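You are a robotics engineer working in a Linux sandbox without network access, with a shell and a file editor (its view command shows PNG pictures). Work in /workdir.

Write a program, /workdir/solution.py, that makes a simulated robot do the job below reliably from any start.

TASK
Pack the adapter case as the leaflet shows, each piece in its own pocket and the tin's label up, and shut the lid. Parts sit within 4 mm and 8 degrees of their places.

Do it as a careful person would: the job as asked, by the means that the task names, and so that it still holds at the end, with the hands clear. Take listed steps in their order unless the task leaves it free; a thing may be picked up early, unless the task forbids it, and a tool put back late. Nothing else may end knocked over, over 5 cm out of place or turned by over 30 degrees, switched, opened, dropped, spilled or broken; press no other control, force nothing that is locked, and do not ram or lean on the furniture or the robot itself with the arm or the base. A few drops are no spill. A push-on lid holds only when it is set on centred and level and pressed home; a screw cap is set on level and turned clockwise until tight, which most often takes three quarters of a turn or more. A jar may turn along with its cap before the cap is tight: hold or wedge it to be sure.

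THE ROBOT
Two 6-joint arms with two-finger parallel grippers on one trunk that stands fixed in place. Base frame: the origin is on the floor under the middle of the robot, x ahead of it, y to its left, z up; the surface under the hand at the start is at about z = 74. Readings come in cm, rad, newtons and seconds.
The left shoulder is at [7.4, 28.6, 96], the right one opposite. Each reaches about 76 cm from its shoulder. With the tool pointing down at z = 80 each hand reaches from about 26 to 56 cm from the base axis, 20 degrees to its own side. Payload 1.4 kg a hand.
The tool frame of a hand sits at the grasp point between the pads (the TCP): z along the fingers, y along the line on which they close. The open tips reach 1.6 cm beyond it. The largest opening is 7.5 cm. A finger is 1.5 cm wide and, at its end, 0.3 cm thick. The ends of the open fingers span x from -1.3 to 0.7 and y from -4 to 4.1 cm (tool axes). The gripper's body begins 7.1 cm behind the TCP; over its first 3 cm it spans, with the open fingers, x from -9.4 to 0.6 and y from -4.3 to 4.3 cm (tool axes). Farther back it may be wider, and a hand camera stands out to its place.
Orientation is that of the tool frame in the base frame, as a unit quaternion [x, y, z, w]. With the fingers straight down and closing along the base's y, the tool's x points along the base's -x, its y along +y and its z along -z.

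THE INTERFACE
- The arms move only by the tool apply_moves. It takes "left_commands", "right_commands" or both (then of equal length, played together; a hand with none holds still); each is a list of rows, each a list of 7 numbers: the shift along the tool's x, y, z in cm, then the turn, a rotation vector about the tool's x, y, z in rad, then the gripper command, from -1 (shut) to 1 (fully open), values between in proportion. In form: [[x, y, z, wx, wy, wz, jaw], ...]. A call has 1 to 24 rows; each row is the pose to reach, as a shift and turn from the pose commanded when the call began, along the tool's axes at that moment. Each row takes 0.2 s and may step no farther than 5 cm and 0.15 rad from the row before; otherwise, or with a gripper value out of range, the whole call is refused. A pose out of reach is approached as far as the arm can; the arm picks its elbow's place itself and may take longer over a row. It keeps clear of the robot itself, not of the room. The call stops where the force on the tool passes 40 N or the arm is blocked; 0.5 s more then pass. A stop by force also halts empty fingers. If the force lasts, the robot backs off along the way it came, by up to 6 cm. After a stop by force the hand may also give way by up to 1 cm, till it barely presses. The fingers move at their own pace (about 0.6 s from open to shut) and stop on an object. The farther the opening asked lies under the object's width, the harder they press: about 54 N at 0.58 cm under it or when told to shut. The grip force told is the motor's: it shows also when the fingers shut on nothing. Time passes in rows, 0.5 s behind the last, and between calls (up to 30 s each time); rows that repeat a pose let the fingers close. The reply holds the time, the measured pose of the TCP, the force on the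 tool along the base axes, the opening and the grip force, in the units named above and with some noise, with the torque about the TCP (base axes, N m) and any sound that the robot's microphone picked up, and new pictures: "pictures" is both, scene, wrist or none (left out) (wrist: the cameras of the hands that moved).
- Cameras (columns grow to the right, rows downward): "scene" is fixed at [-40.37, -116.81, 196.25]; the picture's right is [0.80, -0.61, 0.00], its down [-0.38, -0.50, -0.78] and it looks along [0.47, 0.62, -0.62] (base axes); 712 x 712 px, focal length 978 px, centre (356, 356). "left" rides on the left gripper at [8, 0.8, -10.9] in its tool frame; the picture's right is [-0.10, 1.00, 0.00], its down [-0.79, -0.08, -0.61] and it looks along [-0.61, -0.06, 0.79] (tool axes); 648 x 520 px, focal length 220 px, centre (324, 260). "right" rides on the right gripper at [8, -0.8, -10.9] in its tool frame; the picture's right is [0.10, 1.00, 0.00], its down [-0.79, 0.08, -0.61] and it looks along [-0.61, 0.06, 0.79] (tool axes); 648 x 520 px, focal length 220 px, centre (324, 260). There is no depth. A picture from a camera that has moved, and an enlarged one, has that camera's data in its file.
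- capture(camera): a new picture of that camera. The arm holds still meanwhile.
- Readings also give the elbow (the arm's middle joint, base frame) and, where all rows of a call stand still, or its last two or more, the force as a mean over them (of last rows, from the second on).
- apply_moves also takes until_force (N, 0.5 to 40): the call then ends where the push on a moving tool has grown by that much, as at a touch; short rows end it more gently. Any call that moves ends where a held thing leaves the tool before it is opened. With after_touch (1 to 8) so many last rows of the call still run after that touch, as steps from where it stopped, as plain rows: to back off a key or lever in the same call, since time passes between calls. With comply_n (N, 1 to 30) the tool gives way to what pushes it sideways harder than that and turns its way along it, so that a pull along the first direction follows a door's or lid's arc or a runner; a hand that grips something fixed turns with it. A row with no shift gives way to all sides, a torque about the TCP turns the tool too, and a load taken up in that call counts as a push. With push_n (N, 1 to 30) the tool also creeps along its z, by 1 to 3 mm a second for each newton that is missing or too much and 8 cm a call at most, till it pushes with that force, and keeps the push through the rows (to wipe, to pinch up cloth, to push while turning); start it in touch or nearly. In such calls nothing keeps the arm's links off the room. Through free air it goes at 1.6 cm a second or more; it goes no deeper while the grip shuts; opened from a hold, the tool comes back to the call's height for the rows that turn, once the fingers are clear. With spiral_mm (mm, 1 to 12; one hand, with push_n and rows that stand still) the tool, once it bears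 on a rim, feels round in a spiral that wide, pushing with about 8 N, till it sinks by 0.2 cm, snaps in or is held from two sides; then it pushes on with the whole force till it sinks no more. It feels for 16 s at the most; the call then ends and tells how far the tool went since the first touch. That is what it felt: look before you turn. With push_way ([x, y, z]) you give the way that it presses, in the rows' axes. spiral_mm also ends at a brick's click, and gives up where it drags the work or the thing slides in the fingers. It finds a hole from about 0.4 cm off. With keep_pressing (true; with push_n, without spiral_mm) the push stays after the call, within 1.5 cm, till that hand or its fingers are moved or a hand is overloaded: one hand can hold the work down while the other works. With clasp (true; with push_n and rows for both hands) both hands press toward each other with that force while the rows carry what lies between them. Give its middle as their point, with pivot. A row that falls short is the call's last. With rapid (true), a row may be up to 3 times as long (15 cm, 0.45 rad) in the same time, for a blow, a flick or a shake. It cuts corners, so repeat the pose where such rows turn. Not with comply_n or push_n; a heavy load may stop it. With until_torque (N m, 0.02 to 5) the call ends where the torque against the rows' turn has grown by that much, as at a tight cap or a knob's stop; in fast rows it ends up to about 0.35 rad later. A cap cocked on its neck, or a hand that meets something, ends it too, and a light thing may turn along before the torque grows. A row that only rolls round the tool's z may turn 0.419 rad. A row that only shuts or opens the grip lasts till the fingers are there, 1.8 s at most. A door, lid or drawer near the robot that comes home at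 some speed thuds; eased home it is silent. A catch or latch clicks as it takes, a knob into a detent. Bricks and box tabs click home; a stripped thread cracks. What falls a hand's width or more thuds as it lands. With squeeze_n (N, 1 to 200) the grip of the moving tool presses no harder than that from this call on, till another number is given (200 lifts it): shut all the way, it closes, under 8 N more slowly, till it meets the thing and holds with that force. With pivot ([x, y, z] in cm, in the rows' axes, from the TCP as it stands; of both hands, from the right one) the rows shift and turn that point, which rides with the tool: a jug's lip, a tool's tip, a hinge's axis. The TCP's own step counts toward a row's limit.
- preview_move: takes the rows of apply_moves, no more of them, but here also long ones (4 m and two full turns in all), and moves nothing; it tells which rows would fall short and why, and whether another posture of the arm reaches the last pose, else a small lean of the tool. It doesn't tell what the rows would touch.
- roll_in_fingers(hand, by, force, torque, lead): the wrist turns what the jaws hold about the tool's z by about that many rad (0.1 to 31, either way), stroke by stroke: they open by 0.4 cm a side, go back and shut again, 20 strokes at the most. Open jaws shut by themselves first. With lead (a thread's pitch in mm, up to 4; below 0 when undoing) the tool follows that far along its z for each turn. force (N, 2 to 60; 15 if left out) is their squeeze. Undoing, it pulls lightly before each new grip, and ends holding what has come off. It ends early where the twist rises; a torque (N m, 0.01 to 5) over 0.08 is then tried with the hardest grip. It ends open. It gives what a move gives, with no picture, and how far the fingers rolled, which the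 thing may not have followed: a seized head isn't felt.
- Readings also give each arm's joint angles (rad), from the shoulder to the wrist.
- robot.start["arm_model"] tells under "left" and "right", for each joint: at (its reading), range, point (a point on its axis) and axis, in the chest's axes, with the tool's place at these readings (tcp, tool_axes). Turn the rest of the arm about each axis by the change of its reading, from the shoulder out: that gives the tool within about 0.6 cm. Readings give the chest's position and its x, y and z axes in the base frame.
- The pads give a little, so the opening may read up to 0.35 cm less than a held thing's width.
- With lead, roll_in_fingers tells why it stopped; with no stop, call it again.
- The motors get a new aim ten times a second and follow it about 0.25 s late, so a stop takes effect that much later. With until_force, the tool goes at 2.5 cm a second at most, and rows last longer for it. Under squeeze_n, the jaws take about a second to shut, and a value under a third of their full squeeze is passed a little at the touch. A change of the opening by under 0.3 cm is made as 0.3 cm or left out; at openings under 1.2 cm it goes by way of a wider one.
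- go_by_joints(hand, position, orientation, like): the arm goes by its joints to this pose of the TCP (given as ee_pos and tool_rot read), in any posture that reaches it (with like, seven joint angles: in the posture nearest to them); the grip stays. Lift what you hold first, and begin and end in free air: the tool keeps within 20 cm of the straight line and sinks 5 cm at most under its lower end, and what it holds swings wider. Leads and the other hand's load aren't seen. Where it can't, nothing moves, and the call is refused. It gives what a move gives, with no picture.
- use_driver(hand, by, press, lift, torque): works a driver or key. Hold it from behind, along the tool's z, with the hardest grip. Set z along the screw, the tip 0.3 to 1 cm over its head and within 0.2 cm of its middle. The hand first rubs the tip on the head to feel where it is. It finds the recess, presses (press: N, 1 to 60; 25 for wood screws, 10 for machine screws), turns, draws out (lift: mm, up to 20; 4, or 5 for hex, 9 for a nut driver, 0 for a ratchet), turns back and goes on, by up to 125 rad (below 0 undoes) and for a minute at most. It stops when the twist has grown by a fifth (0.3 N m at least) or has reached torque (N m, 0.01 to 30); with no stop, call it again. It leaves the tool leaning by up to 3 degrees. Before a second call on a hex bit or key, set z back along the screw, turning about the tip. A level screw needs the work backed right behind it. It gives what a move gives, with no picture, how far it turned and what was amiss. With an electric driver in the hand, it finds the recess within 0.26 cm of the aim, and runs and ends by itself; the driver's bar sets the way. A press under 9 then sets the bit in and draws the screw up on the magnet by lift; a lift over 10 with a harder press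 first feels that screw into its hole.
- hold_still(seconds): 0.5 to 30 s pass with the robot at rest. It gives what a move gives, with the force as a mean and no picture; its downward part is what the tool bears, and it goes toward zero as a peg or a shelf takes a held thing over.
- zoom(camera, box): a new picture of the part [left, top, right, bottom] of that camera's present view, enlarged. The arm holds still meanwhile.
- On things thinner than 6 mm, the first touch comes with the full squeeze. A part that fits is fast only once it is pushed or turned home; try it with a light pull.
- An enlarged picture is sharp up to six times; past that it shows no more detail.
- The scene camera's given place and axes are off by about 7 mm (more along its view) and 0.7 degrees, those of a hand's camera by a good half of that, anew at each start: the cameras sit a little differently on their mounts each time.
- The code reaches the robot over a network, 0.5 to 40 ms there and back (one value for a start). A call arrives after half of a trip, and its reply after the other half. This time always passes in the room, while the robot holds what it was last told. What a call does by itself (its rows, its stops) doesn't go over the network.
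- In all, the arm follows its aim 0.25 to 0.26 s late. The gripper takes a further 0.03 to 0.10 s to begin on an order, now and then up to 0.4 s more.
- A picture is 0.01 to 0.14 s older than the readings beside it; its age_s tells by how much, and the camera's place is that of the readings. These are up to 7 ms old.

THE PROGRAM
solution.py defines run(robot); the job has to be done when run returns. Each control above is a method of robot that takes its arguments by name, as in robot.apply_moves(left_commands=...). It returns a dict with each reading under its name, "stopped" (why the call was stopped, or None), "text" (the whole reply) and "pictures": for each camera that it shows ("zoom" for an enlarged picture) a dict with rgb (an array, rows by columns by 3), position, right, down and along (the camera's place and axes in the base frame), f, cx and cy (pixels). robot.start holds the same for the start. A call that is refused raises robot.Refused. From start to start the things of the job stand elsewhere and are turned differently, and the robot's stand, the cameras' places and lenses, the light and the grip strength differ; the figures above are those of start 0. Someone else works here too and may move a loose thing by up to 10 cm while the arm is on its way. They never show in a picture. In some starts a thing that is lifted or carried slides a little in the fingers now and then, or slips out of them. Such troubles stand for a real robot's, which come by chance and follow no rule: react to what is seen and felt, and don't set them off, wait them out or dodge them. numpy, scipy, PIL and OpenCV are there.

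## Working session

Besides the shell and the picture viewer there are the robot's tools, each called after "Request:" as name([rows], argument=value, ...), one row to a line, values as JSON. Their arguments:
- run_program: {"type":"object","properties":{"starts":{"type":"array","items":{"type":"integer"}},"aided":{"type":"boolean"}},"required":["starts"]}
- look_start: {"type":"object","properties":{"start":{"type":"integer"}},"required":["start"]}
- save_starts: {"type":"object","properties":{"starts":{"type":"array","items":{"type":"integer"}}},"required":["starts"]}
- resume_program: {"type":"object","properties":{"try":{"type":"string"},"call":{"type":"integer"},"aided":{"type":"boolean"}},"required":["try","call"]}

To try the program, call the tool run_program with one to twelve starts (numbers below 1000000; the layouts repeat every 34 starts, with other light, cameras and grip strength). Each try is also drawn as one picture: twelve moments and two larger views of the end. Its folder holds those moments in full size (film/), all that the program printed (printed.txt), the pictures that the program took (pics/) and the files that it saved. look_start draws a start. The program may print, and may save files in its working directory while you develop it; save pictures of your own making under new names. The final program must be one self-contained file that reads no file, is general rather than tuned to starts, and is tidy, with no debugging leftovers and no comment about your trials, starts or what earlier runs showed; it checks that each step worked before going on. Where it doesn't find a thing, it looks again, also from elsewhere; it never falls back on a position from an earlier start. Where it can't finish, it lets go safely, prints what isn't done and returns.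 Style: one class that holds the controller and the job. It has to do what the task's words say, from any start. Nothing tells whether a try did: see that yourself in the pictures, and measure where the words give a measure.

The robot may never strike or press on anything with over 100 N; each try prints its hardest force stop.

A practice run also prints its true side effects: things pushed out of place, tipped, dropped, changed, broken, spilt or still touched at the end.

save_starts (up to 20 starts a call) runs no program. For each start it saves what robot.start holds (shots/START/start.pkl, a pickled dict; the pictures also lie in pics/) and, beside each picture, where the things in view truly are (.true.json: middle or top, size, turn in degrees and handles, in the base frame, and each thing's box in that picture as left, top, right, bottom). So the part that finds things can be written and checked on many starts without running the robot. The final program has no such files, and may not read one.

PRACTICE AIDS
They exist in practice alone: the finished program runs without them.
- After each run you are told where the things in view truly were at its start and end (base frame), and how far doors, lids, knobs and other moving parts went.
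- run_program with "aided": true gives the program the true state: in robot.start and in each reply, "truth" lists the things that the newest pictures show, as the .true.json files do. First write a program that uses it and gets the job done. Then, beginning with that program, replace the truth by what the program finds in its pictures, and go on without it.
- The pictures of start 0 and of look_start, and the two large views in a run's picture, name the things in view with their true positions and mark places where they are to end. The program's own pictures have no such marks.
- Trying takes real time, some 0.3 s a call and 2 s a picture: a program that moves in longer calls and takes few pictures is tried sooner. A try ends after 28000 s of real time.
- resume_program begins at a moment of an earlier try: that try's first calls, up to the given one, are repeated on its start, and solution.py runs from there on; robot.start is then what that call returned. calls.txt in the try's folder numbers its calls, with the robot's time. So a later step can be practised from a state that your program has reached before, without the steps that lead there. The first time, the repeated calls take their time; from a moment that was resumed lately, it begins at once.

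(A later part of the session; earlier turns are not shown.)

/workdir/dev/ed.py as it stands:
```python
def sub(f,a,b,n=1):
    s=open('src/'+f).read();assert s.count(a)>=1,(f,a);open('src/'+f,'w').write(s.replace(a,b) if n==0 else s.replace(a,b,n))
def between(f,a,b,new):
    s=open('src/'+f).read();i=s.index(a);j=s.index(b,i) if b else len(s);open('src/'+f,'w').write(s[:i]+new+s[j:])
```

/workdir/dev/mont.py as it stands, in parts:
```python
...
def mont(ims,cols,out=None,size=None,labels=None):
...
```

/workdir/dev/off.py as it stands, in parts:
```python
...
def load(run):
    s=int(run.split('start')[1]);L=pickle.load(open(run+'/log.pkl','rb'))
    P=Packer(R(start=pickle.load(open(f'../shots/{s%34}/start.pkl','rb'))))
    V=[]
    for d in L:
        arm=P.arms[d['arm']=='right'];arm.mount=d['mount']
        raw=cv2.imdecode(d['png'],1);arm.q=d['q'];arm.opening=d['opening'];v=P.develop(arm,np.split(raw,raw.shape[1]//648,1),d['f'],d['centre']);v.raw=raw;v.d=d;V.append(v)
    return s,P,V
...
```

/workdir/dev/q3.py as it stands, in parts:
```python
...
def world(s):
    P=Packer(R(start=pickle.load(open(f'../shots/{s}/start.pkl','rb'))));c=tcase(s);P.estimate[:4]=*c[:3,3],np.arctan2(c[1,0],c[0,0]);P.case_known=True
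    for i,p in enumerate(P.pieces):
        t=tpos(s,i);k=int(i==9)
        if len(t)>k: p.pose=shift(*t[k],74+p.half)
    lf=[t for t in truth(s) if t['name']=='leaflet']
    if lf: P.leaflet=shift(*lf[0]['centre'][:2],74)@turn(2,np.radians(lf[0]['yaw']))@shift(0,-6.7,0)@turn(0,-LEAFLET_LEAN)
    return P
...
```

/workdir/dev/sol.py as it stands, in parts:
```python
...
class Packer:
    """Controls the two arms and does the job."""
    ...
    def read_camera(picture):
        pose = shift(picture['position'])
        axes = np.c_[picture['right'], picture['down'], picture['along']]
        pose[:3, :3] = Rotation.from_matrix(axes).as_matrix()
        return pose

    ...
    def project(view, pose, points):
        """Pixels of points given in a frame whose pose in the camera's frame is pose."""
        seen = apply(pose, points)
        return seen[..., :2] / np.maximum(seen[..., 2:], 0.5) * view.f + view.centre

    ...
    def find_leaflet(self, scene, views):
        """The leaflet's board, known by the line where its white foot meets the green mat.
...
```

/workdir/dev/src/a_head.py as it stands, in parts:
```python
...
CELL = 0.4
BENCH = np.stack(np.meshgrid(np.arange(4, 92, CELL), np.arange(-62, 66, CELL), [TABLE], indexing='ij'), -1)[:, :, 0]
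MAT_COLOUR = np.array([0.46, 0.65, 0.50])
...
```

```bash
cd /workdir/dev/src; cat i_act.py; cat ../hook_log.py; cat ../tr.sh
```

```text
    # ---- Picking and placing ----

    def pick(self, piece, plan):
        """Take a piece up. False if it is not in the hand afterwards."""
        arm, piece.pose = plan.arm, plan.pose
        self.set_opening(arm, self.span(piece, piece.pose))
        if not self.engage(arm, shift(0, 0, STAND_OFF) @ plan.tool):
            return False
        raised = STAND_OFF
        for _ in range(5):
            seen = self.sight_piece(arm, piece, piece.pose)
            if seen.score < LIKELY:
                break
            piece.pose = seen.pose
            moved, lean = (piece.pose - plan.pose)[:3, 3], np.cross(plan.pose[:3, 2], piece.pose[:3, 2])
            if norm(moved) > 1.3 or norm(lean) > 0.12:
                break
            goal = shift(moved) @ plan.tool
            off = (goal - self.tool(arm))[:3, 3]
            if raised == 0 and norm(off) < 0.2:
                if self.grasp(arm, piece):
                    return self.rise(arm) and self.check_hold(arm)
                break
            if raised and norm(off[:2]) > 0.3 and not self.glide(arm, shift(0, 0, raised) @ goal):
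                break
            raised = 0
            if not self.steer(arm, goal, 0.08):
                break
        self.rise(arm, STAND_OFF - raised + 1)
        if seen.score < SURE:
            piece.pose, piece.last_seen = None, piece.pose[:3, 3]
        return False

    def grasp(self, arm, piece):
        """Shut the fingers on the piece between them. If the width is wrong, they open again."""
        self.set_opening(arm, 0, squeeze_n=SQUEEZE)
        if abs(arm.opening - 2 * piece.radius + 0.1) > 0.45:
            self.set_opening(arm, self.span(piece, piece.pose))
            return False
        pose = inv(self.tool(arm)) @ piece.pose
        pose[:3, :3] = frame_along(unit(pose[:3, 2] * [1, 0, 1]), [0, 1, 0]) @ turn(2, np.pi / 2)[:3, :3]
        pose[1, 3] = 0
        arm.held, piece.pose = Record(piece=piece, pose=pose), None
        return True

    def check_hold(self, arm):
        """Look closely at the piece in the hand. False if it doesn't show there."""
        if arm.held and not self.sight_held(self.look_at(arm, (self.tool(arm) @ arm.held.pose)[:3, 3], arm.held.piece.girth + 1.5)):
            self.set_opening(arm, 0)
            return False
        return arm.held is not None

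    def place(self, arm):
        """Put the piece in the hand into its pocket. False if it is not seated afterwards."""
        piece = arm.held.piece
        merit, tools = self.at_pocket(arm, piece, inv(arm.held.pose)[None])
        if np.isinf(merit[0]):
            return self.set_down(arm)
        above = shift(0, 0, STAND_OFF) @ tools[0]
        if not self.engage(arm, above):
            return False
        drift = np.zeros(3)
        for _ in range(4):
            seen = self.hover(arm, drift)
            if not seen:
                break
            hovering, mouth, low = arm.aim, self.mouth(piece), self.release_height(piece, inv(arm.held.pose))
            self.wiggle(arm, NARROW_CIRCLES, seen.off + drift, seen.foot - low + 0.4)
            seen = self.sight_over_pocket(arm, blind=True)
            if seen and low + 0.2 < seen.foot < mouth - 0.08 and norm(seen.off) < 0.25:
                self.wiggle(arm, NARROW_CIRCLES, seen.off * (seen.foot > mouth - 0.35), 0.4)
                seen = self.sight_over_pocket(arm, blind=True)
            if not seen:
                break
            if seen.foot < mouth - 0.35 and norm(seen.off) < 0.4:
                return self.release(arm)
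            drift = np.clip(drift + 0.5 * seen.off, -0.15, 0.15)
            self.wiggle(arm, WIDE_CIRCLES, (hovering - arm.aim)[:3, 3] + 0.5 * seen.off)
        self.rise(arm, above[2, 3] - self.tool(arm)[2, 3])
        return False

    def hover(self, arm, drift):
        """Centre the piece in the hand just above its pocket, allowing for a drift on the way down.

        Gives the last sighting, or None if the piece or the case turns out to be far from where it was.
        """
        if not arm.held:
            return None
        grip, height = arm.held.pose, self.mouth(arm.held.piece) + HOVER
        for tolerance in (0.12, 0.12, 0.12, 0.16, 0.2, 0.25, 0.3):
            seen = self.sight_over_pocket(arm)
            if not seen or norm(seen.off) > 1.5 or norm(to_vector(inv(grip) @ arm.held.pose) * [1, 1, 1, 8, 8, 0]) > 0.7:
                break
            move = seen.off + drift + [0, 0, height - seen.foot]
            if norm(move) > 0.9 or norm(seen.lean) > 0.035:
                middle = (self.tool(arm) @ arm.held.pose)[:3, 3]
                self.glide(arm, to_pose(np.r_[middle + move + [0, 0, 0.35], seen.lean]) @ shift(-middle) @ self.tool(arm))
                self.wiggle(arm, WIDE_CIRCLES)
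            elif norm(move[:2]) > tolerance or move[2] > HOVER - 0.1:
                self.wiggle(arm, WIDE_CIRCLES, move)
            else:
                return seen
        return None

    def sight_over_pocket(self, arm, blind=False):
        """The height of the held piece's foot, and the shift (off) and turn (lean) that line it up with its pocket.

        None if the piece doesn't show, or the case; but blind makes do with where the case was seen before.
        """
        if not arm.held:
            return None
        piece = arm.held.piece
        view = self.look_at(arm, (self.case() @ self.pocket_pose(piece))[:3, 3], 7.5)
        case = self.sight_case(view)
        if case is None and not blind:
            return None
        case = self.case() if case is None else self.camera(view) @ case
        mouth = case @ self.pocket_pose(piece, self.mouth(piece))
        if not (self.sight_held(view, -(inv(mouth) @ self.tool(arm) @ arm.held.pose)[2, 3]) or self.check_hold(arm)):
            return None
        pose = self.tool(arm) @ arm.held.pose
        x, y, z = (inv(mouth) @ pose @ shift(0, 0, -piece.half))[:3, 3]
        return Record(foot=self.mouth(piece) + piece.half + z, off=-case[:3, :2] @ [x, y], lean=np.cross(pose[:3, 2], case[:3, 2]))

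    def release(self, arm):
        """Let the piece go in its pocket, rise and see whether it sits there."""
        piece, arm.held = arm.held.piece, None
        piece.seat = self.pocket_pose(piece)
        widths = np.minimum(2 * piece.radius + np.array([1.2, 0.8, 0.5]), MAX_OPENING)
        fitting = (width for width in widths if self.clearance(arm, arm.q, width, skip=piece, surfaces=False) > 0.1)
        self.set_opening(arm, next(fitting, widths[-1]))
        self.rise(arm)
        if self.sits_home(self.look_at(arm, self.place_of(piece)[:3, 3], 7.5), piece, 0.3):
            return True
        return self.inspect([piece])

    def sits_home(self, view, piece, tolerance):
        """Whether the view shows the piece upright in its pocket, within tolerance of its place."""
        case = self.sight_case(view)
        seat = (inv(self.camera(view)) @ self.case() if case is None else case) @ piece.seat
        depth = self.mouth(piece) - POCKETS[piece.pocket, 3]
        fit = max((self.fit_piece(view, piece, seat @ shift(0, 0, up), (0.1, 0.1, 0.3, lean, lean, 1e-4), depth - up)
                   for up, lean in ((0, 0.02), (0.7, 0.1))), key=by_score)
        off = inv(seat) @ fit.pose
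        return (fit.score > LIKELY and norm(off[:2, 3]) < tolerance and -2 * tolerance < off[2, 3] < tolerance
                and off[2, 2] > np.cos(np.radians(6)))

    def inspect(self, pieces):
        """Look at packed pieces from above, and from elsewhere if in doubt. What is not home counts as loose again."""
        views = []
        for _ in range(3):
            view = pieces and self.look_toward(self.arms, np.array([self.place_of(piece)[:3, 3] for piece in pieces]), views)
            if view:
                views.append(view)
                self.sight_case(view)
                pieces = [piece for piece in pieces
                          if not self.sits_home(self.look_at(view.arm, self.place_of(piece)[:3, 3], 5.0), piece, 0.38)]
        for piece in pieces:
            piece.last_seen, piece.seat = self.place_of(piece)[:3, 3], None
        return not pieces

    def set_down(self, arm):
        """Stand the piece in the hand on a free spot from which it can be taken to its pocket."""
        piece = arm.held.piece
        for spot in self.resting_places(piece, self.tool(arm)[:3, 3]):
            merit, tools = self.at_bench(arm, piece, spot, inv(arm.held.pose)[None])
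            if np.isinf(merit[0]):
                continue
            grip = arm.held.pose
            if not (self.engage(arm, shift(0, 0, STAND_OFF) @ tools[0]) and self.check_hold(arm)):
                return False
            self.glide(arm, shift(0, 0, -0.3) @ tools[0] @ grip @ inv(arm.held.pose), 0.5)
            piece.pose, arm.held = spot, None
            self.set_opening(arm, self.span(piece, spot))
            return self.rise(arm)
        return False

    # ---- The lid ----

    def lid_path(self, angles, along, leans, tilt, flip):
        """Tool poses that lead the lid through these angles, with the open fingers astride its free edge.

        The tool leans toward the hinge as the lid does, within the bounds leans, and sideways by tilt.
        It begins with the edge midway between the fingers. Then the outer finger pushes the lid
        as long as that is needed to shut it; otherwise the inner one bears it.
        """
        length, thickness = -LID_BOX[0][1], LID_BOX[1][2]
        lean = np.clip(np.pi / 2 - angles, *leans)
        askew = lean + angles - np.pi / 2
        depth = 1.5 / np.cos(askew.clip(0, 1)) + thickness * np.sin(askew).clip(0)
        play = MAX_OPENING - thickness * np.cos(askew) - (1.5 - thickness * np.sin(askew)) * np.tan(-askew).clip(0)
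        pushing = (angles[-1] < angles[0]) * ramp(angles, *np.radians([45, 70]))
        slack = play.clip(0) * (0.5 + (pushing - 0.5) * ramp(abs(angles - angles[0]), 0, 0.3))
        rim = (shift(HINGE) @ turn(0, -angles) @ [along, -length, 0, 1])[:, :3]
        return (self.case() @ shift(rim) @ turn(0, lean) @ turn(1, np.pi) @ shift(np.c_[0 * slack, MAX_OPENING / 2 - slack, depth])
                @ turn(1, tilt) @ turn(2, flip) @ shift(0, 0, -FINGERTIP))

    def plan_lid(self, angles):
        """The hold on the lid's edge that can follow it farthest through these angles."""
        bounds = [np.radians([low, high]) for low in (-15, 5, 20, 35, 45) for high in (-15, -5, 5, 20, 35, 50) if low <= high]
        best = Record(merit=0, tools=[])
        for arm, along, leans, tilt, flip in product(self.arms, (-9.3, -3.9, 3.9, 9.3), bounds, (0, -0.4, 0.4, -0.7, 0.7), (0, np.pi)):
            tools = self.lid_path(angles, along, leans, tilt, flip)
            q = self.solve(arm, tools @ shift(np.outer([0, -4], [0, 0, 1]))[:, None])
            spare = np.minimum(q - JOINT_LOW, JOINT_HIGH - q).min((0, 2))
            count = np.argmin(np.r_[spare > 0, False])
            bonus = 5 * spare[:count].min(initial=0.3) - 0.05 * abs(along) - abs(tilt) - leans[0]
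            if count and count + bonus > best.merit:
                points, radii = self.balls(arm, q[0, :count], MAX_OPENING)
                lids = self.lid(angles[:count])
                ok = (np.maximum(box_gap(points, lids, *LID_BOX), -box_gap(points, lids, *LID_HOLLOW)) - radii).min(-1) > -0.3
                ok &= self.clearance(arm, q[0, :count], MAX_OPENING, lid=False, alone=True) > 0
                count = np.argmin(np.r_[ok, False])
                if count and count + bonus > best.merit:
                    best = Record(arm=arm, tools=tools[:count], merit=count + bonus)
        return best

    def swing_lid(self, goal):
        """Guide the lid toward an angle. Shutting, it rests on one finger, which is drawn out at the end."""
        angles = np.linspace(self.lid_angle, goal, int(abs(goal - self.lid_angle) / 0.06) + 2)
        plan = self.plan_lid(angles)
        if len(plan.tools) < np.sum(abs(angles - goal) > np.radians(11 if goal else 50)):
            return False
        arm = plan.arm
        self.set_opening(arm, MAX_OPENING)
        case = self.case()
        if not self.engage(arm, plan.tools[0] @ shift(0, 0, -4)):
            return False
        self.sight_case(self.look_wide(arm))
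        if norm(self.case() - case) > 1 or not self.glide(arm, plan.tools[0]):
            return False
        self.clicked = False
        self.follow(arm, [arm.q, *self.solve(arm, plan.tools)], 1.2)
        self.glide(arm, self.tool(arm) @ shift(0, 0, -4), 0.4)
        self.lid_angle = goal
        self.look_at_lid(arm)
        return abs(self.lid_angle - goal) < np.radians(14)

    def look_at_lid(self, arm):
        view = self.look_toward([arm], apply(self.lid(), corners(*LID_BOX)))
        if view:
            self.sight_lid(view)

    def press_lid(self):
        """Press on the lid, near its free edge, till the catch takes."""
        point = apply(self.lid(), [(0, LID_BOX[0][1] + 2.5, LID_BOX[1][2] + 1)])[0]
        tools = (shift(point) @ pointing_down(SPINS[:, None], TILTS[:5]) @ shift(0, 0, -FINGERTIP)).reshape(-1, 4, 4)
        for _, arm, tool in sorted(product([0], self.arms, tools), key=lambda option: option[2][2, 2] + 0.01 * option[1].side * point[1]):
            q = self.solve(arm, shift([(0, 0, -4), (0, 0, STAND_OFF)]) @ tool)
            if within_limits(q).all() and (self.clearance(arm, q, 0, lid=False, alone=True) > 0).all():
                self.set_opening(arm, 0)
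                if self.engage(arm, shift(0, 0, STAND_OFF) @ tool) and self.glide(arm, tool):
                    self.send(arm, [arm.aim] * 16, push_n=12)
                    arm.aim = arm_frames(arm.side, arm.q)[-1]
                    self.glide(arm, shift(0, 0, STAND_OFF) @ tool)
                return self.look_at_lid(arm)

    # ---- Making room round a piece ----

    def fetch_from_behind_lid(self, piece):
        """Raise the lid off a piece that it overhangs, move the piece away and open the lid again."""
        if not self.supposing(lid_angle=LID_UPRIGHT).plan_pick(piece, direct=False):
            return False
        plan = self.swing_lid(LID_UPRIGHT) and self.plan_pick(piece, direct=False)
        if plan and self.pick(piece, plan):
            self.set_down(plan.arm)
        self.let_go()
        self.open_lid()
        return bool(plan)

    def open_lid(self):
        for _ in range(3):
            if self.lid_angle < LID_OPEN - np.radians(12):
                self.swing_lid(LID_OPEN)

    def case_room(self):
        """The room between the case, with its lid, and what else is on the bench."""
        points = np.vstack([apply(frame, np.linspace(corners(*box), corners(*box)[:, None], 12).reshape(-1, 3))
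                            for frame, box in ((self.case(), CASE_BOX), (self.lid(), LID_BOX))])
        gaps = [piece_gap(points, piece.pose, piece) for piece in self.pieces if piece.pose is not None and not self.in_case(piece.pose)]
        gaps += [box_gap(points, self.leaflet, *LEAFLET_BOX) - 1] if self.leaflet is not None else []
        return np.min(gaps + [points[:, 0] - SHELF_BOX[1][0] - 6])

    def plan_drag(self, piece):
        """The shift of the tin's pocket, and the way of the pull, that frees a piece best; the case turns as it slides."""
        lever, best = self.case()[:3, :2] @ POCKETS[-1, :2], Record(merit=-np.inf, move=None)
        for way in circle(16):
            spin = np.cross(lever, way)[2] / GYRATION**2
            length = min(4.0, 0.3 / (abs(spin) + 1e-6))
            twin = self.supposing(estimate=self.estimate + length * np.r_[way, spin, np.zeros(30)])
            plan = twin.case_room() > min(self.case_room(), 1.5) - 0.1 and twin.plan_pick(piece)
            if plan and plan.merit > best.merit:
                move = (twin.case() - self.case())[:3] @ np.r_[POCKETS[-1, :2], 0, 1]
                best = Record(merit=plan.merit, move=move, way=way, estimate=twin.estimate)
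        return best

    def drag_case(self, piece):
        """Draw the case a little aside, with the shut fingers in the tin's pocket, where that frees a piece."""
        plan = self.plan_drag(piece)
        if plan.move is None or self.pieces[-1].seat is not None:
            return False
        pocket = self.case() @ shift(*POCKETS[-1, :2], FOAM + 0.7)
        tips = pointing_down(0 * TILTS, TILTS) @ shift(0, 0, -FINGERTIP)
        options = [(merit - 2 * abs(tilt), arm, tool) for arm in self.arms
                   for tilt, merit, tool in zip(TILTS, *self.stances(arm, None, pocket, tips, 0, (0, STAND_OFF)))]
        merit, arm, tool = max(options, key=lambda option: option[0])
        self.set_opening(arm, 0)
        if np.isinf(merit) or not self.engage(arm, shift(0, 0, STAND_OFF) @ tool):
            return False
        self.sight_case(self.look_wide(arm))
        if norm((self.case() @ shift(*POCKETS[-1, :2], FOAM + 0.7) - pocket)[:3, 3]) < 1:
            inside = shift(plan.move - [0, 0, 1.5]) @ tool
            if self.steer(arm, shift(0, 0, -1.5) @ tool, 0.2):
                self.steer(arm, shift(plan.way * (POCKETS[-1, 2] - 0.6)) @ inside, 0.4)
                self.glide(arm, inside)
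            self.estimate[:4] = plan.estimate[:4]
            self.rise(arm, STAND_OFF + 1.5)
        return self.find_case_again(arm)

    # dev logging
    tag=('wide',None)
    def log(self,*a):
        with open('trace.txt','a') as f: print(*a,file=f)
    def dev_wrap(self):
        import pickle,copy,time,sys
        self.devlog=[];rb=self.robot;me=self;self.stack=[];self.tp={}
        def truth(r):
            me.truth=r['truth']
            for t in r['truth']:
                c=np.array(t.get('centre',[0,0,0]));k=t['name']
                if k=='brass adapter' or any(w in k for w in('plug','carton','leaflet')): continue
                if k in me.tp and norm(me.tp[k]-c)>0.6 and not any(a.held and a.held.piece.name.split()[0] in k and a.held.piece.name.split()[-1] in k for a in me.arms): me.log('   TRUTH moved',k,me.tp[k],c,t.get('tilt'))
                me.tp[k]=c
        class Spy:
            start=rb.start;Refused=rb.Refused
            def __getattr__(s,n):
                def call(**k):
                    r=getattr(rb,n)(**k)
                    if 'truth' in r: truth(r)
                    if n=='zoom': me.raws.append(r['pictures']['zoom']['rgb'])
                    if n!='zoom' and 'time_s' in r:
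                        me.now=r['time_s']
                        x=[l for l in r['text'].split('\n') if l and not l.startswith(('left_','right_','chest','time','truth','left joints allow','right joints allow'))]
                        if x or r['stopped'] or 'push_n' in k: me.log('   !!',r['time_s'],n,r['stopped'],x)
                    return r
                return call
        self.robot=Spy();self.truth=None;self.now=0
        shoot=self.shoot
        def sh(arm,boxes):
            self.raws=[];v=shoot(arm,boxes)
            n,pc=self.stack[-1] if self.stack else ('',None)
            self.tag=('wide' if len(boxes)==2 else n.replace('sight_over_pocket','place').replace('sight_piece','pick'),pc or (arm.held and arm.held.piece.name) or None)
            self.devlog.append(dict(tag=self.tag[0],piece=self.tag[1],arm=arm.name,mount=arm.mount,home=(arm.home,arm.home_point),q=v.q,opening=v.opening,png=cv2.imencode('.jpg',np.hstack(self.raws),[1,97,cv2.IMWRITE_JPEG_SAMPLING_FACTOR,cv2.IMWRITE_JPEG_SAMPLING_FACTOR_444])[1],f=v.f,centre=v.centre,gain=arm.gain,
               est=self.estimate.copy(),cov=self.covariance.copy(),pieces=copy.deepcopy(self.pieces),held=arm.held and (arm.held.piece.name,arm.held.pose.copy()),truth=self.truth,leaflet=self.leaflet,lid=self.lid_angle,time=self.now,known=self.case_known))
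            self.log('  view',len(self.devlog)-1,*self.tag,arm.name,self.now);return v
        self.shoot=sh
        for n in ('pick','place','set_down','plan_pick','grasp','release','engage','sight_piece','sight_held','sight_case','route','swing_lid','plan_lid','fetch_from_behind_lid','search','pick_out','sight_lid','sits_home','shut_lid','check_hold','fit_piece','find_case_again','press_lid','survey','inspect','let_go','sight_over_pocket','drag_case','plan_drag'):
            if hasattr(self,n):
                def w(n=n,f=getattr(self,n),raw=getattr(type(self),n)):
                    def g(who,*a,**k):
                        if who is not self: return raw(who,*a,**k)
                        nm=[x.name for x in a if hasattr(x,'name')]
                        pc=[x.name for x in a if hasattr(x,'section')]+[x.held.piece.name for x in a if getattr(x,'held',None)]
                        self.stack.append((n,pc[0] if pc else None))
                        t=time.time();r=f(*a,**k);self.stack.pop()
                        if n=='plan_pick' and r: s=(r.arm.name,'tilt %.0f'%np.degrees(np.arccos(-r.tool[2,2])),r.tool[:3,3].round(1))
                        elif n=='plan_lid' and len(r.tools): s=(r.arm.name,len(r.tools),len(a[0]),round(r.merit,2))
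                        elif n=='fit_piece': s='%.2f'%r.score;self.lastfit=r
                        elif n=='sight_lid': s=(r,np.degrees(self.lid_angle).round())
                        elif n=='sight_held' and r:
                            s=r;h=a[0].arm.held
                            self.log('     held',h.pose[:3,3].round(2),'%.1f'%np.degrees(np.arctan2(h.pose[0,2],-h.pose[2,2])),'op',a[0].opening)
                        elif n=='sight_over_pocket' and r:
                            s=True;self.log('     servo',(-r.off[:2]).round(2),'foot %.2f'%r.foot,'lean %.1f'%np.degrees(norm(r.lean)),'sc %.2f'%self.lastfit.score)
                        elif n in('sight_piece','pick_out'): s='%.2f'%r.score,r.pose is not None and r.pose[:3,3].round(1),r.pose is not None and '%.2f'%r.pose[2,2]
                        elif n=='plan_drag': s=r.merit,r.move
                        elif n=='grasp': s=(r,a[0].opening) if not r else r
                        elif n=='sight_case': s=r is not None;self.lastcase=r
                        elif n=='route': s=r is not None
                        else: s=r
                        if n=='sits_home':
                            cs=self.lastcase if self.lastcase is not None else inv(self.camera(a[0]))@self.case()
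                            ff=self.fit_piece(a[0],a[1],cs@self.pocket_pose(a[1]),(0.1,0.1,0.3,0.02,0.02,1e-4),self.mouth(a[1])-POCKETS[a[1].pocket,3]);o=inv(cs@self.pocket_pose(a[1]))@ff.pose
                            self.log('     seat',a[1].name,o[:3,3].round(2),'case' if self.lastcase is not None else 'est','lean %.1f'%np.degrees(np.arccos(o[2,2])),'sc %.2f'%ff.score)
                        if n=='route' and time.time()-t>2: self.log('   slow route %.1f'%(time.time()-t))
                        if not(n in('engage','route','sight_case','sight_held','sight_piece','check_hold','sight_over_pocket','sits_home') and (s is True or s is np.True_ or n=='sight_piece' and r.score>SURE)): self.log('  ',n,nm,s,'%.1fs'%(time.time()-t))
                        return r
                    return g
                setattr(type(self),n,w())
    def dev_run(self):
        import pickle,traceback
        self.dev_wrap()
        try: self.run()
        except Exception: print(traceback.format_exc())
        pickle.dump(self.devlog,open('log.pkl','wb'))
#!/bin/bash
# compact trace
grep -v "fit_piece\|  view\|held\|grasp .* True\|release .* True\|pick .* True\|check_seat .* True\|TRUTH moved" /workdir/runs/$1*/trace.txt | sed 's/^ *//; s/servo //; s/array//; s/plan_pick //; s/lean /l/; s/foot /f/; s/  */ /g' | cut -c1-${2:-130} | uniq -c | sed 's/^ *1 //'
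```

```bash
cd /workdir/dev; cp -r src src_v4; cat s10.py s11.py s9.py q3.py; ls ../shots/1 ../shots/1/pics; python - <<'E'
import json
t=json.load(open('/workdir/shots/1/pics/000_scene.true.json'))
print(json.dumps(t)[:3500])
E
```

```text
from lg import *
def survey_views(run):
    s,L=openrun(run);n=0
    while L[n]['tag']=='wide' and L[n]['piece'] is None: n+=1
    P,_,_=restore(s,L[n]);vs=[]
    for d in L[:n]:
        Q,v,_=restore(s,d);a=P.arms[d['arm']=='right'];a.mount=v.arm.mount;a.home,a.home_point=v.arm.home,v.arm.home_point;v.arm=a;vs.append(v)
    return P,vs
if __name__=='__main__':
  ims=[];lab=[]
  for run in sys.argv[1:]:
    P,vs=survey_views(run);P.leaflet=None
    plans=sum(P.flatten(v,('white','green'),0,True) for v in vs);pl=plans/(plans.sum(-1,keepdims=True)+0.3)
    P.find_leaflet(vs);im=(np.dstack([pl[...,0],pl.sum(-1),pl[...,0]])*255).astype(np.uint8);im=cv2.resize(im,None,fx=2,fy=2)
    u=(apply(P.leaflet,[(-21,0,0),(21,0,0)])-BENCH[0,0])[:,1::-1]/CELL*2;cv2.polylines(im,[u.astype(np.int32)],False,(0,0,255),1)
    ims.append(im[::-1,::-1][:260].copy());lab.append(run+str(P.leaflet[:2,3].round(0)))
  mont(ims,2,'m0.png',(640,260),lab)
from s10 import *
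from q3 import world
import sol
sl=sol.slide
def spy(*a):
    r=sl(*a);spy.s=r.score;return r
sol.slide=spy
def err(P,s):
    t=world(s%34).leaflet
    if P.leaflet is None: return None
    if t is None: return 'at',P.leaflet[:2,3].round(0),round(spy.s,2)
    d=to_vector(inv(t@turn(0,LEAFLET_LEAN))@P.leaflet@turn(0,LEAFLET_LEAN));return d[:2].round(1),int(np.degrees(d[5])),round(spy.s,2)
sc=lambda s:pickle.load(open(f'../shots/{s%34}/start.pkl','rb'))['pictures']['scene']
for s in range(34):
    P=world(s);P.leaflet=None;P.find_leaflet(sc(s),[]);print(s,err(P,s),end='; ')
print()
for run in sorted(glob.glob('../runs/02[0-4]*')):
    P,vs=survey_views(run);s=int(run.split('start')[1]);old=err(P,s);P.leaflet=None;P.find_leaflet(sc(s),vs);print(run[8:],old and old[:2],'->',err(P,s))
from lg import *
ims=[];lab=[]
for run in sys.argv[1:]:
    s,L=openrun(run);lf=L[-1]['leaflet'];pic=pickle.load(open(f'../shots/{s%34}/start.pkl','rb'))['pictures']['scene']
    im=pic['rgb'][...,::-1].copy();cam=Packer.read_camera(pic);v=R(f=pic['f'],centre=np.array([pic['cx'],pic['cy']]))
    if lf is not None:
        u=Packer.project(v,inv(cam)@lf,[(-21,0,0),(21,0,0),(21,0,29.7),(-21,0,29.7)]);cv2.polylines(im,[u.astype(np.int32)],True,(0,0,255),2)
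    ims.append(im[100:620,250:]);lab.append(run)
mont(ims,5,'m0.png',(340,383),lab)
from off import *
import sys
def world(s):
    P=Packer(R(start=pickle.load(open(f'../shots/{s}/start.pkl','rb'))));c=tcase(s);P.estimate[:4]=*c[:3,3],np.arctan2(c[1,0],c[0,0]);P.case_known=True
    for i,p in enumerate(P.pieces):
        t=tpos(s,i);k=int(i==9)
        if len(t)>k: p.pose=shift(*t[k],74+p.half)
    lf=[t for t in truth(s) if t['name']=='leaflet']
    if lf: P.leaflet=shift(*lf[0]['centre'][:2],74)@turn(2,np.radians(lf[0]['yaw']))@shift(0,-6.7,0)@turn(0,-LEAFLET_LEAN)
    return P
if __name__=='__main__':
  for s in range(34):
    P=world(s);o=[];t=time.time()
    for a0,goal in((LID_OPEN,LID_UPRIGHT),(LID_UPRIGHT,LID_OPEN),(LID_OPEN,0)):
        if goal==0:
            for p in P.pieces: p.pose,p.seat=None,P.pocket_pose(p)
        P.lid_angle=a0;an=np.linspace(a0,goal,int(abs(goal-a0)/0.06)+2);pl=P.plan_lid(an)
        o.append((pl.arm.name[0],int(np.degrees(an[len(pl.tools)-1]).round())) if len(pl.tools) else None)
    print(s,P.estimate[:2],int(np.degrees(P.estimate[3])),o,'%.1fs'%(time.time()-t))
../shots/1:
pics
start.pkl

../shots/1/pics:
000_left.json
000_left.png
000_left.true.json
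000_right.json
000_right.png
000_right.true.json
000_scene.json
000_scene.png
000_scene.true.json
{"time_s": 0.0, "things": [{"name": "adapter case", "centre": [48.5, 2.0, 75.3], "size": [23.0, 15.0, 2.6], "yaw": -98.0, "tilt": 0, "foot_top_z": [74.0, 76.6], "box": [250, 324, 374, 464]}, {"name": "large pilot ring", "centre": [71.1, 11.2, 75.1], "size": [6.0, 6.0, 2.2], "yaw": 77.0, "tilt": 0, "foot_top_z": [74.0, 76.2], "box": [435, 306, 477, 344]}, {"name": "large drive hub", "centre": [52.1, 22.4, 76.1], "size": [4.5, 4.5, 4.2], "yaw": -100.0, "tilt": 0, "foot_top_z": [74.0, 78.2], "box": [298, 280, 328, 308]}, {"name": "small pilot ring", "centre": [40.6, 21.6, 75.1], "size": [5.0, 5.0, 2.2], "yaw": -97.0, "tilt": 0, "foot_top_z": [74.0, 76.2], "box": [244, 291, 255, 316]}, {"name": "small drive hub", "centre": [29.5, 22.0, 75.9], "size": [3.5, 3.5, 3.8], "yaw": -62.0, "tilt": 0, "foot_top_z": [74.0, 77.8], "box": [146, 292, 174, 321]}, {"name": "red injector sleeve", "centre": [60.2, -21.1, 75.6], "size": [2.0, 2.0, 3.2], "yaw": 17.0, "tilt": 0, "foot_top_z": [74.0, 77.2], "box": [435, 500, 454, 531]}, {"name": "yellow injector sleeve", "centre": [31.5, -20.6, 75.6], "size": [2.3, 2.3, 3.2], "yaw": 127.0, "tilt": 0, "foot_top_z": [74.0, 77.2], "box": [175, 536, 200, 571]}, {"name": "purple injector sleeve", "centre": [36.3, 10.5, 75.6], "size": [2.6, 2.6, 3.2], "yaw": -67.0, "tilt": 0, "foot_top_z": [74.0, 77.2]}, {"name": "blue injector sleeve", "centre": [32.3, -5.8, 75.6], "size": [2.9, 2.9, 3.2], "yaw": 166.0, "tilt": 0, "foot_top_z": [74.0, 77.2], "box": [190, 458, 202, 467]}, {"name": "brass adapter", "centre": [58.7, -29.0, 76.1], "size": [2.2, 1.9, 4.2], "yaw": -158.0, "tilt": 0, "foot_top_z": [74.0, 78.2], "box": [442, 558, 462, 590]}, {"name": "brass adapter",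 "centre": [36.4, -19.3, 76.1], "size": [2.2, 1.9, 4.2], "yaw": 131.0, "tilt": 0, "foot_top_z": [74.0, 78.2], "box": [222, 518, 242, 549]}, {"name": "seal tin", "centre": [29.9, 35.8, 75.3], "size": [5.2, 5.2, 2.6], "yaw": 161.0, "tilt": 0, "foot_top_z": [74.0, 76.6], "box": [143, 248, 167, 274]}, {"name": "adapter case lid", "centre": [60.5, 0.4, 83.3], "handles": [[60.5, 0.4, 91.6]], "moves": "turns", "axis": [0.14, 0.99, 0.0], "pivot": [56.0, 1.0, 76.6], "now": 105.0, "shut_open": [0.0, 105.0], "box": [363, 239, 442, 447]}, {"name": "o-ring carton", "centre": [41.5, -59.5, 74.8], "size": [6.0, 4.4, 1.7], "yaw": -96.0, "tilt": 0, "foot_top_z": [74.0, 75.7]}]}
```

View /workdir/start0/pics/000_scene.png

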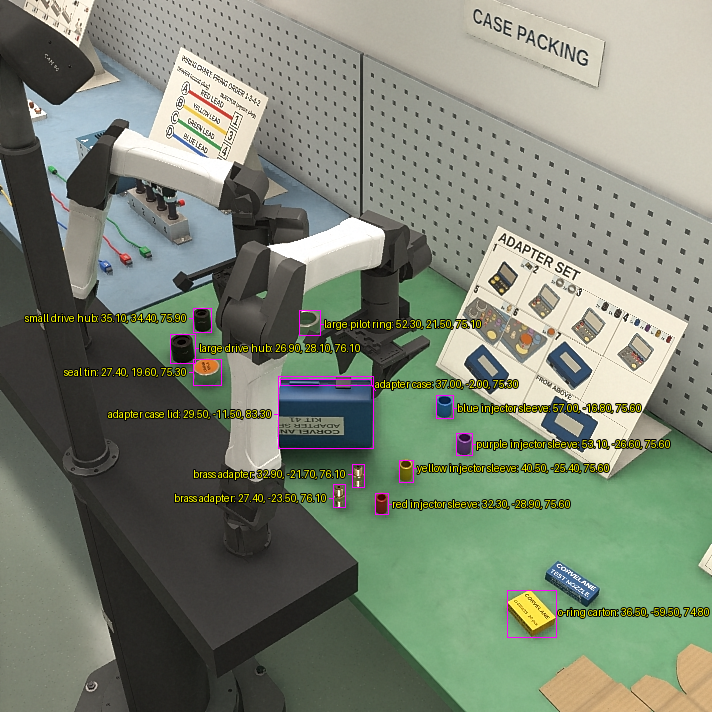

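```bash
cd /workdir/dev; python - <<'E'
from ed import *
sub('a_head.py',"np.arange(4, 92, CELL), np.arange(-62, 66, CELL)","np.arange(4, 108, CELL), np.arange(-62, 66, CELL)")
E
./build.sh; time python s11.py
```

```text
1582 ../solution.py
0 ('at', array([ 65., -27.]), np.float32(0.63)); 1 ('at', array([ 69., -22.]), np.float32(0.6)); 2 ('at', array([ 64., -36.]), np.float32(0.58)); 3 (array([-1. , -5.3]), 0, np.float32(0.61)); 4 ('at', array([ 64., -34.]), np.float32(0.62)); 5 ('at', array([ 68., -35.]), np.float32(0.61)); 6 (array([-0.4, -2.2]), 1, np.float32(0.59)); 7 ('at', array([ 68., -22.]), np.float32(0.51)); 8 ('at', array([ 65., -19.]), np.float32(0.46)); 9 ('at', array([ 69., -30.]), np.float32(0.59)); 10 ('at', array([ 58., -28.]), np.float32(0.59)); 11 (array([-1. , -3.2]), 0, np.float32(0.56)); 12 ('at', array([ 61., -12.]), np.float32(0.58)); 13 ('at', array([ 64., -22.]), np.float32(0.56)); 14 ('at', array([ 70., -30.]), np.float32(0.58)); 15 ('at', array([ 62., -28.]), np.float32(0.6)); 16 (array([-2.1, -1.9]), -1, np.float32(0.59)); 17 (array([ 1.4, -3.9]), 0, np.float32(0.58)); 18 (array([ 0.5, -3.4]), 0, np.float32(0.57)); 19 ('at', array([ 64., -35.]), np.float32(0.61)); 20 ('at', array([ 64., -22.]), np.float32(0.57)); 21 (array([ 0.5, -5. ]), 0, np.float32(0.61)); 22 ('at', array([ 67., -36.]), np.float32(0.6)); 23 ('at', array([ 68., -28.]), np.float32(0.58)); 24 ('at', array([ 68., -19.]), np.float32(0.59)); 25 ('at', array([ 68., -34.]), np.float32(0.48)); 26 ('at', array([ 68., -34.]), np.float32(0.59)); 27 ('at', array([ 74., -35.]), np.float32(0.59)); 28 ('at', array([ 74., -24.]), np.float32(0.61)); 29 (array([-0.4, -2.5]), 1, np.float32(0.61)); 30 ('at', array([ 67., -15.]), np.float32(0.55)); 31 (array([-41.9,  17.9]), 2, np.float32(0.53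)); 32 ('at', array([ 64., -20.]), np.float32(0.59)); 33 ('at', array([ 69., -18.]), np.float32(0.55)); 
020_start13 ('at', array([ 64., -21.])) -> ('at', array([ 64., -21.]), np.float32(0.75))
020_start19 ('at', array([ 64., -34.])) -> ('at', array([ 64., -35.]), np.float32(0.75))
020_start2 ('at', array([ 63., -36.])) -> ('at', array([ 63., -36.]), np.float32(0.7))
021_start12 ('at', array([ 63., -14.])) -> ('at', array([ 63., -13.]), np.float32(0.66))
021_start19 ('at', array([ 64., -35.])) -> ('at', array([ 64., -35.]), np.float32(0.75))
021_start2 ('at', array([ 63., -36.])) -> ('at', array([ 64., -36.]), np.float32(0.72))
022_start35 ('at', array([68., -8.])) -> ('at', array([ 70., -22.]), np.float32(0.63))
022_start43 ('at', array([ 68., -28.])) -> ('at', array([ 68., -29.]), np.float32(0.74))
022_start57 ('at', array([ 68., -29.])) -> ('at', array([ 68., -29.]), np.float32(0.74))
022_start61 None -> ('at', array([ 72., -34.]), np.float32(0.61))
022_start63 (array([-0. , -2.4]), 1) -> (array([-0. , -2.4]), 1, np.float32(0.78))
022_start65 (array([ 0. , -2.4]), 0) -> (array([ 0.4, -2.4]), 0, np.float32(0.71))
023_start50 (array([-0.2, -3.1]), -1) -> (array([-0.6, -2.7]), -1, np.float32(0.69))
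023_start69 ('at', array([68., -8.])) -> ('at', array([ 70., -22.]), np.float32(0.63))
023_start91 ('at', array([ 68., -29.])) -> ('at', array([ 68., -29.]), np.float32(0.74))
023_start99 (array([ 0. , -2.4]), 0) -> (array([ 0.4, -2.4]), 0, np.float32(0.71))
024_start50 (array([-0.2, -3.1]), -1) -> (array([-0.6, -2.7]), -1, np.float32(0.68))
024_start69 ('at', array([68., -8.])) -> ('at', array([ 70., -22.]), np.float32(0.63))
real	1m2.192s
user	0m59.969s
sys	0m2.701s
```

```bash
cd /workdir/dev; cat > s12.py <<'E'
from lg import *
from q3 import world
ims=[];lab=[]
for s in map(int,sys.argv[1:]):
    pic=pickle.load(open(f'../shots/{s%34}/start.pkl','rb'))['pictures']['scene'];P=world(s);P.leaflet=None;P.find_leaflet(pic,[]);lf=P.leaflet
    im=pic['rgb'][...,::-1].copy();cam=Packer.read_camera(pic);v=R(f=pic['f'],centre=np.array([pic['cx'],pic['cy']]))
    if lf is not None:
        u=Packer.project(v,inv(cam)@lf,[(-21,0,0),(21,0,0),(21,0,29.7),(-21,0,29.7)]);cv2.polylines(im,[u.astype(np.int32)],True,(0,0,255),2)
    ims.append(im[50:712,150:]);lab.append(str(s))
mont(ims,5,'m0.png',(300,353),lab)
E
python s12.py 1 27 28 33 14 7 9 8 31 25
```

```text
(no output)
```

View /workdir/dev/m0.png

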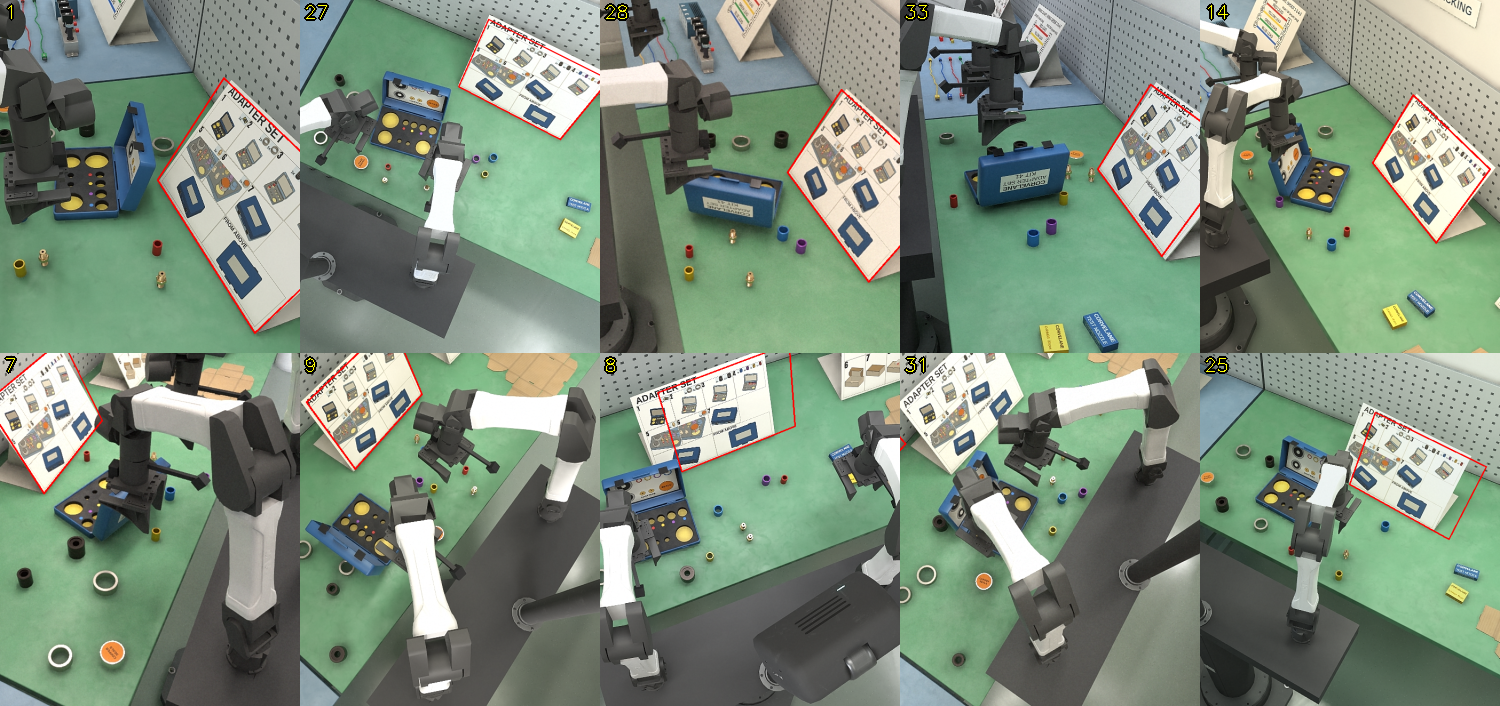

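```bash
cd /workdir; grep -h '!!' runs/02[0-4]*/trace.txt | sed 's/^ *!! [0-9.]* //' | sed 's/[0-9.]\+/N/g' | cut -c1-330 | sort | uniq -c | sort -rn | head -20; grep -n '!!' runs/024_start50/trace.txt | cut -c1-330 | head -12
```

```text
   2916 apply_moves None ['stops so far: N, the hardest at N N']
     25 apply_moves None ["left hand out of reach, approached as far as the arm can: row N (row N: the arm would meet the robot's body; short by N cm and N rad)", 'stops so far: N, the hardest at N N']
     19 apply_moves None ["left hand out of reach, approached as far as the arm can: row N (row N: the arm would meet the robot's body; short by N cm and N rad)"]
     15 apply_moves None ['left hand out of reach, approached as far as the arm can: row N (row N: joint N at its end (N is at the shoulder); short by N cm and N rad)', 'stops so far: N, the hardest at N N']
     10 apply_moves None ['left hand out of reach, approached as far as the arm can: row N (row N: joint N at its end (N is at the shoulder); short by N cm and N rad)']
      9 apply_moves None ['right hand out of reach, approached as far as the arm can: row N (row N: joint N at its end (N is at the shoulder); short by N cm and N rad)', 'stops so far: N, the hardest at N N']
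      6 apply_moves None ['heard: click']
      4 apply_moves stopped in row N (left hand): the held thing left the tool; the commanded pose is now the measured one ['stopped in row N (left hand): the held thing left the tool; the commanded pose is now the measured one']
      4 apply_moves stopped in row N (left hand): the force on the tool passed its limit at N N (the readings are from after the stop); the commanded pose is now the measured one ['stops so far: N, the hardest at N N', 'stopped in row N (left hand): the force on the tool passed its limit at N N (the readings are from after the stop); th
      2 apply_moves None []
      1 apply_moves stopped in row N (left hand): the force on the tool passed its limit at N N (the readings are from after the stop); the commanded pose is now the measured one ['left hand out of reach, approached as far as the arm can: row N (row N: joint N at its end (N is at the shoulder); short by N cm and N rad)', 'stops so far: 
      1 apply_moves None ['right hand out of reach, approached as far as the arm can: row N (row N: the arm would meet the other arm; short by N cm and N rad)', 'stops so far: N, the hardest at N N']
      1 apply_moves None ['heard: click', 'stops so far: N, the hardest at N N']
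28:   !! 84.8 apply_moves None ["left hand out of reach, approached as far as the arm can: row 16 (row 16: the arm would meet the robot's body; short by 0.3 cm and 0.122 rad)"]
29:   !! 85.9 apply_moves None ["left hand out of reach, approached as far as the arm can: row 3 (row 3: the arm would meet the robot's body; short by 0.2 cm and 0.087 rad)"]
33:   !! 87.2 apply_moves None ["left hand out of reach, approached as far as the arm can: row 1 (row 1: the arm would meet the robot's body; short by 0.4 cm and 0.017 rad)"]
34:   !! 87.9 apply_moves None ["left hand out of reach, approached as far as the arm can: row 1 (row 1: the arm would meet the robot's body; short by 0.3 cm and 0.0 rad)"]
47:   !! 112.7 apply_moves None ['left hand out of reach, approached as far as the arm can: row 6 (row 6: joint 4 at its end (1 is at the shoulder); short by 1.1 cm and 0.087 rad)']
53:   !! 121.0 apply_moves None ["left hand out of reach, approached as far as the arm can: row 2 (row 2: the arm would meet the robot's body; short by 1.0 cm and 0.07 rad)"]
54:   !! 121.9 apply_moves None ["left hand out of reach, approached as far as the arm can: row 2 (row 2: the arm would meet the robot's body; short by 0.9 cm and 0.0 rad)"]
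209:   !! 423.4 apply_moves None ['left hand out of reach, approached as far as the arm can: row 10 (row 10: joint 4 at its end (1 is at the shoulder); short by 0.8 cm and 0.035 rad)']
211:   !! 425.4 apply_moves None ['left hand out of reach, approached as far as the arm can: row 6 (row 6: joint 4 at its end (1 is at the shoulder); short by 0.9 cm and 0.105 rad)']
222:   !! 445.3 apply_moves None ['left hand out of reach, approached as far as the arm can: row 6 (row 6: joint 4 at its end (1 is at the shoulder); short by 0.9 cm and 0.035 rad)']
224:   !! 452.9 apply_moves None ['left hand out of reach, approached as far as the arm can: row 12 (row 12: joint 4 at its end (1 is at the shoulder); short by 0.8 cm and 0.052 rad)']
235:   !! 466.0 apply_moves None ['left hand out of reach, approached as far as the arm can: row 3 (row 3: joint 6 at its end (1 is at the shoulder); short by 0.4 cm and 0.035 rad)']
```

```bash
cd /workdir; sed -n '20,60p;200,260p' runs/024_start50/trace.txt | grep -v fit_piece | cut -c1-200; for f in runs/02[0-4]*/trace.txt; do echo $f $(grep -c "out of reach" $f); done
```

```text
     held [ 0.05 -0.03  1.14] -28.4 op 5.96
   pick ['large ring'] True 37.6s
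  view 11 check_hold large ring left 73.7
     held [ 0.05 -0.03  1.14] -28.4 op 5.96
   set_down ['left'] True 18.0s
   place ['left'] True 18.0s
   plan_pick ['large ring'] ('left', 'tilt 29', array([25.8, 29.6, 76.5])) 0.2s
   !! 84.8 apply_moves None ["left hand out of reach, approached as far as the arm can: row 16 (row 16: the arm would meet the robot's body; short by 0.3 cm and 0.122 rad)"]
   !! 85.9 apply_moves None ["left hand out of reach, approached as far as the arm can: row 3 (row 3: the arm would meet the robot's body; short by 0.2 cm and 0.087 rad)"]
  view 12 pick large ring left 85.9
   !! 87.2 apply_moves None ["left hand out of reach, approached as far as the arm can: row 1 (row 1: the arm would meet the robot's body; short by 0.4 cm and 0.017 rad)"]
   !! 87.9 apply_moves None ["left hand out of reach, approached as far as the arm can: row 1 (row 1: the arm would meet the robot's body; short by 0.3 cm and 0.0 rad)"]
  view 13 pick large ring left 90.8
  view 14 pick large ring left 95.2
  view 15 pick large ring left 99.5
  view 16 pick large ring left 103.8
   !! 112.7 apply_moves None ['left hand out of reach, approached as far as the arm can: row 6 (row 6: joint 4 at its end (1 is at the shoulder); short by 1.1 cm and 0.087 rad)']
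   pick ['large ring'] False 38.5s
   plan_pick ['large ring'] ('left', 'tilt 29', array([25.9, 29.6, 76.4])) 0.2s
  view 17 pick large ring left 119.5
   !! 121.0 apply_moves None ["left hand out of reach, approached as far as the arm can: row 2 (row 2: the arm would meet the robot's body; short by 1.0 cm and 0.07 rad)"]
   !! 121.9 apply_moves None ["left hand out of reach, approached as far as the arm can: row 2 (row 2: the arm would meet the robot's body; short by 0.9 cm and 0.0 rad)"]
  view 18 pick large ring left 124.8
  view 19 pick large ring left 129.2
  view 61 pick large ring left 404.3
   pick ['large ring'] False 39.1s
   let_go [] None 0.0s
   plan_pick ['small ring'] ('left', 'tilt 15', array([46. , 33.9, 76.5])) 0.3s
  view 62 pick small ring left 416.9
   sight_piece ['left', 'small ring'] ('0.24', array([46.3, 33.8, 74.8]), '1.00') 1.2s
   !! 423.4 apply_moves None ['left hand out of reach, approached as far as the arm can: row 10 (row 10: joint 4 at its end (1 is at the shoulder); short by 0.8 cm and 0.035 rad)']
   pick ['small ring'] False 10.4s
   !! 425.4 apply_moves None ['left hand out of reach, approached as far as the arm can: row 6 (row 6: joint 4 at its end (1 is at the shoulder); short by 0.9 cm and 0.105 rad)']
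  view 63 wide small ring left 429.0
  view 64 pick small ring left 429.0
   pick_out ['small ring'] ('0.66', array([46.2, 33.9, 75. ]), '1.00') 2.0s
   search ['small ring'] True 10.6s
   plan_pick ['small ring'] ('left', 'tilt 15', array([46. , 33.9, 76.4])) 0.2s
  view 65 pick small ring left 435.3
   sight_piece ['left', 'small ring'] ('0.00', array([46.2, 33.9, 75. ]), '1.00') 2.1s
   !! 445.3 apply_moves None ['left hand out of reach, approached as far as the arm can: row 6 (row 6: joint 4 at its end (1 is at the shoulder); short by 0.9 cm and 0.035 rad)']
   pick ['small ring'] False 16.0s
   !! 452.9 apply_moves None ['left hand out of reach, approached as far as the arm can: row 12 (row 12: joint 4 at its end (1 is at the shoulder); short by 0.8 cm and 0.052 rad)']
  view 66 wide small ring left 452.9
  view 67 pick small ring left 452.9
   pick_out ['small ring'] ('0.69', array([46.2, 34. , 75. ]), '1.00') 2.5s
   search ['small ring'] True 11.9s
   plan_pick ['small ring'] ('left', 'tilt 15', array([46. , 34. , 76.4])) 0.3s
  view 68 pick small ring left 459.8
   sight_piece ['left', 'small ring'] ('0.00', array([46.2, 34. , 75. ]), '1.00') 1.8s
   !! 466.0 apply_moves None ['left hand out of reach, approached as far as the arm can: row 3 (row 3: joint 6 at its end (1 is at the shoulder); short by 0.4 cm and 0.035 rad)']
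   pick ['small ring'] False 13.4s
  view 69 wide small ring left 475.7
  view 70 pick small ring left 475.7
   pick_out ['small ring'] ('0.67', array([46.3, 34. , 75. ]), '1.00') 2.4s
   search ['small ring'] True 13.6s
   plan_pick ['small ring'] ('left', 'tilt 15', array([46.1, 34. , 76.4])) 0.3s
  view 71 pick small ring left 482.4
   sight_piece ['left', 'small ring'] ('0.00', array([46.3, 34. , 75. ]), '1.00') 1.3s
   pick ['small ring'] False 11.1s
  view 72 wide small ring left 495.4
  view 73 pick small ring left 495.4
   pick_out ['small ring'] ('0.67', array([46.3, 34. , 75. ]), '1.00') 1.6s
   search ['small ring'] True 8.7s
   plan_pick ['small ring'] ('left', 'tilt 15', array([46.1, 34. , 76.4])) 0.2s
  view 74 pick small ring left 501.5
   sight_piece ['left', 'small ring'] ('0.00', array([46.3, 34. , 75. ]), '1.00') 1.1s
   pick ['small ring'] False 9.9s
  view 75 wide small ring left 514.4
  view 76 pick small ring left 514.4
runs/020_start13/trace.txt 0
runs/020_start19/trace.txt 0
runs/020_start2/trace.txt 0
runs/021_start12/trace.txt 0
runs/021_start19/trace.txt 0
runs/021_start2/trace.txt 0
runs/022_start35/trace.txt 0
runs/022_start43/trace.txt 0
runs/022_start57/trace.txt 0
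runs/022_start61/trace.txt 0
runs/022_start63/trace.txt 0
runs/022_start65/trace.txt 0
runs/023_start50/trace.txt 0
runs/023_start69/trace.txt 0
runs/023_start91/trace.txt 0
runs/023_start99/trace.txt 0
runs/024_start50/trace.txt 80
runs/024_start69/trace.txt 0
```

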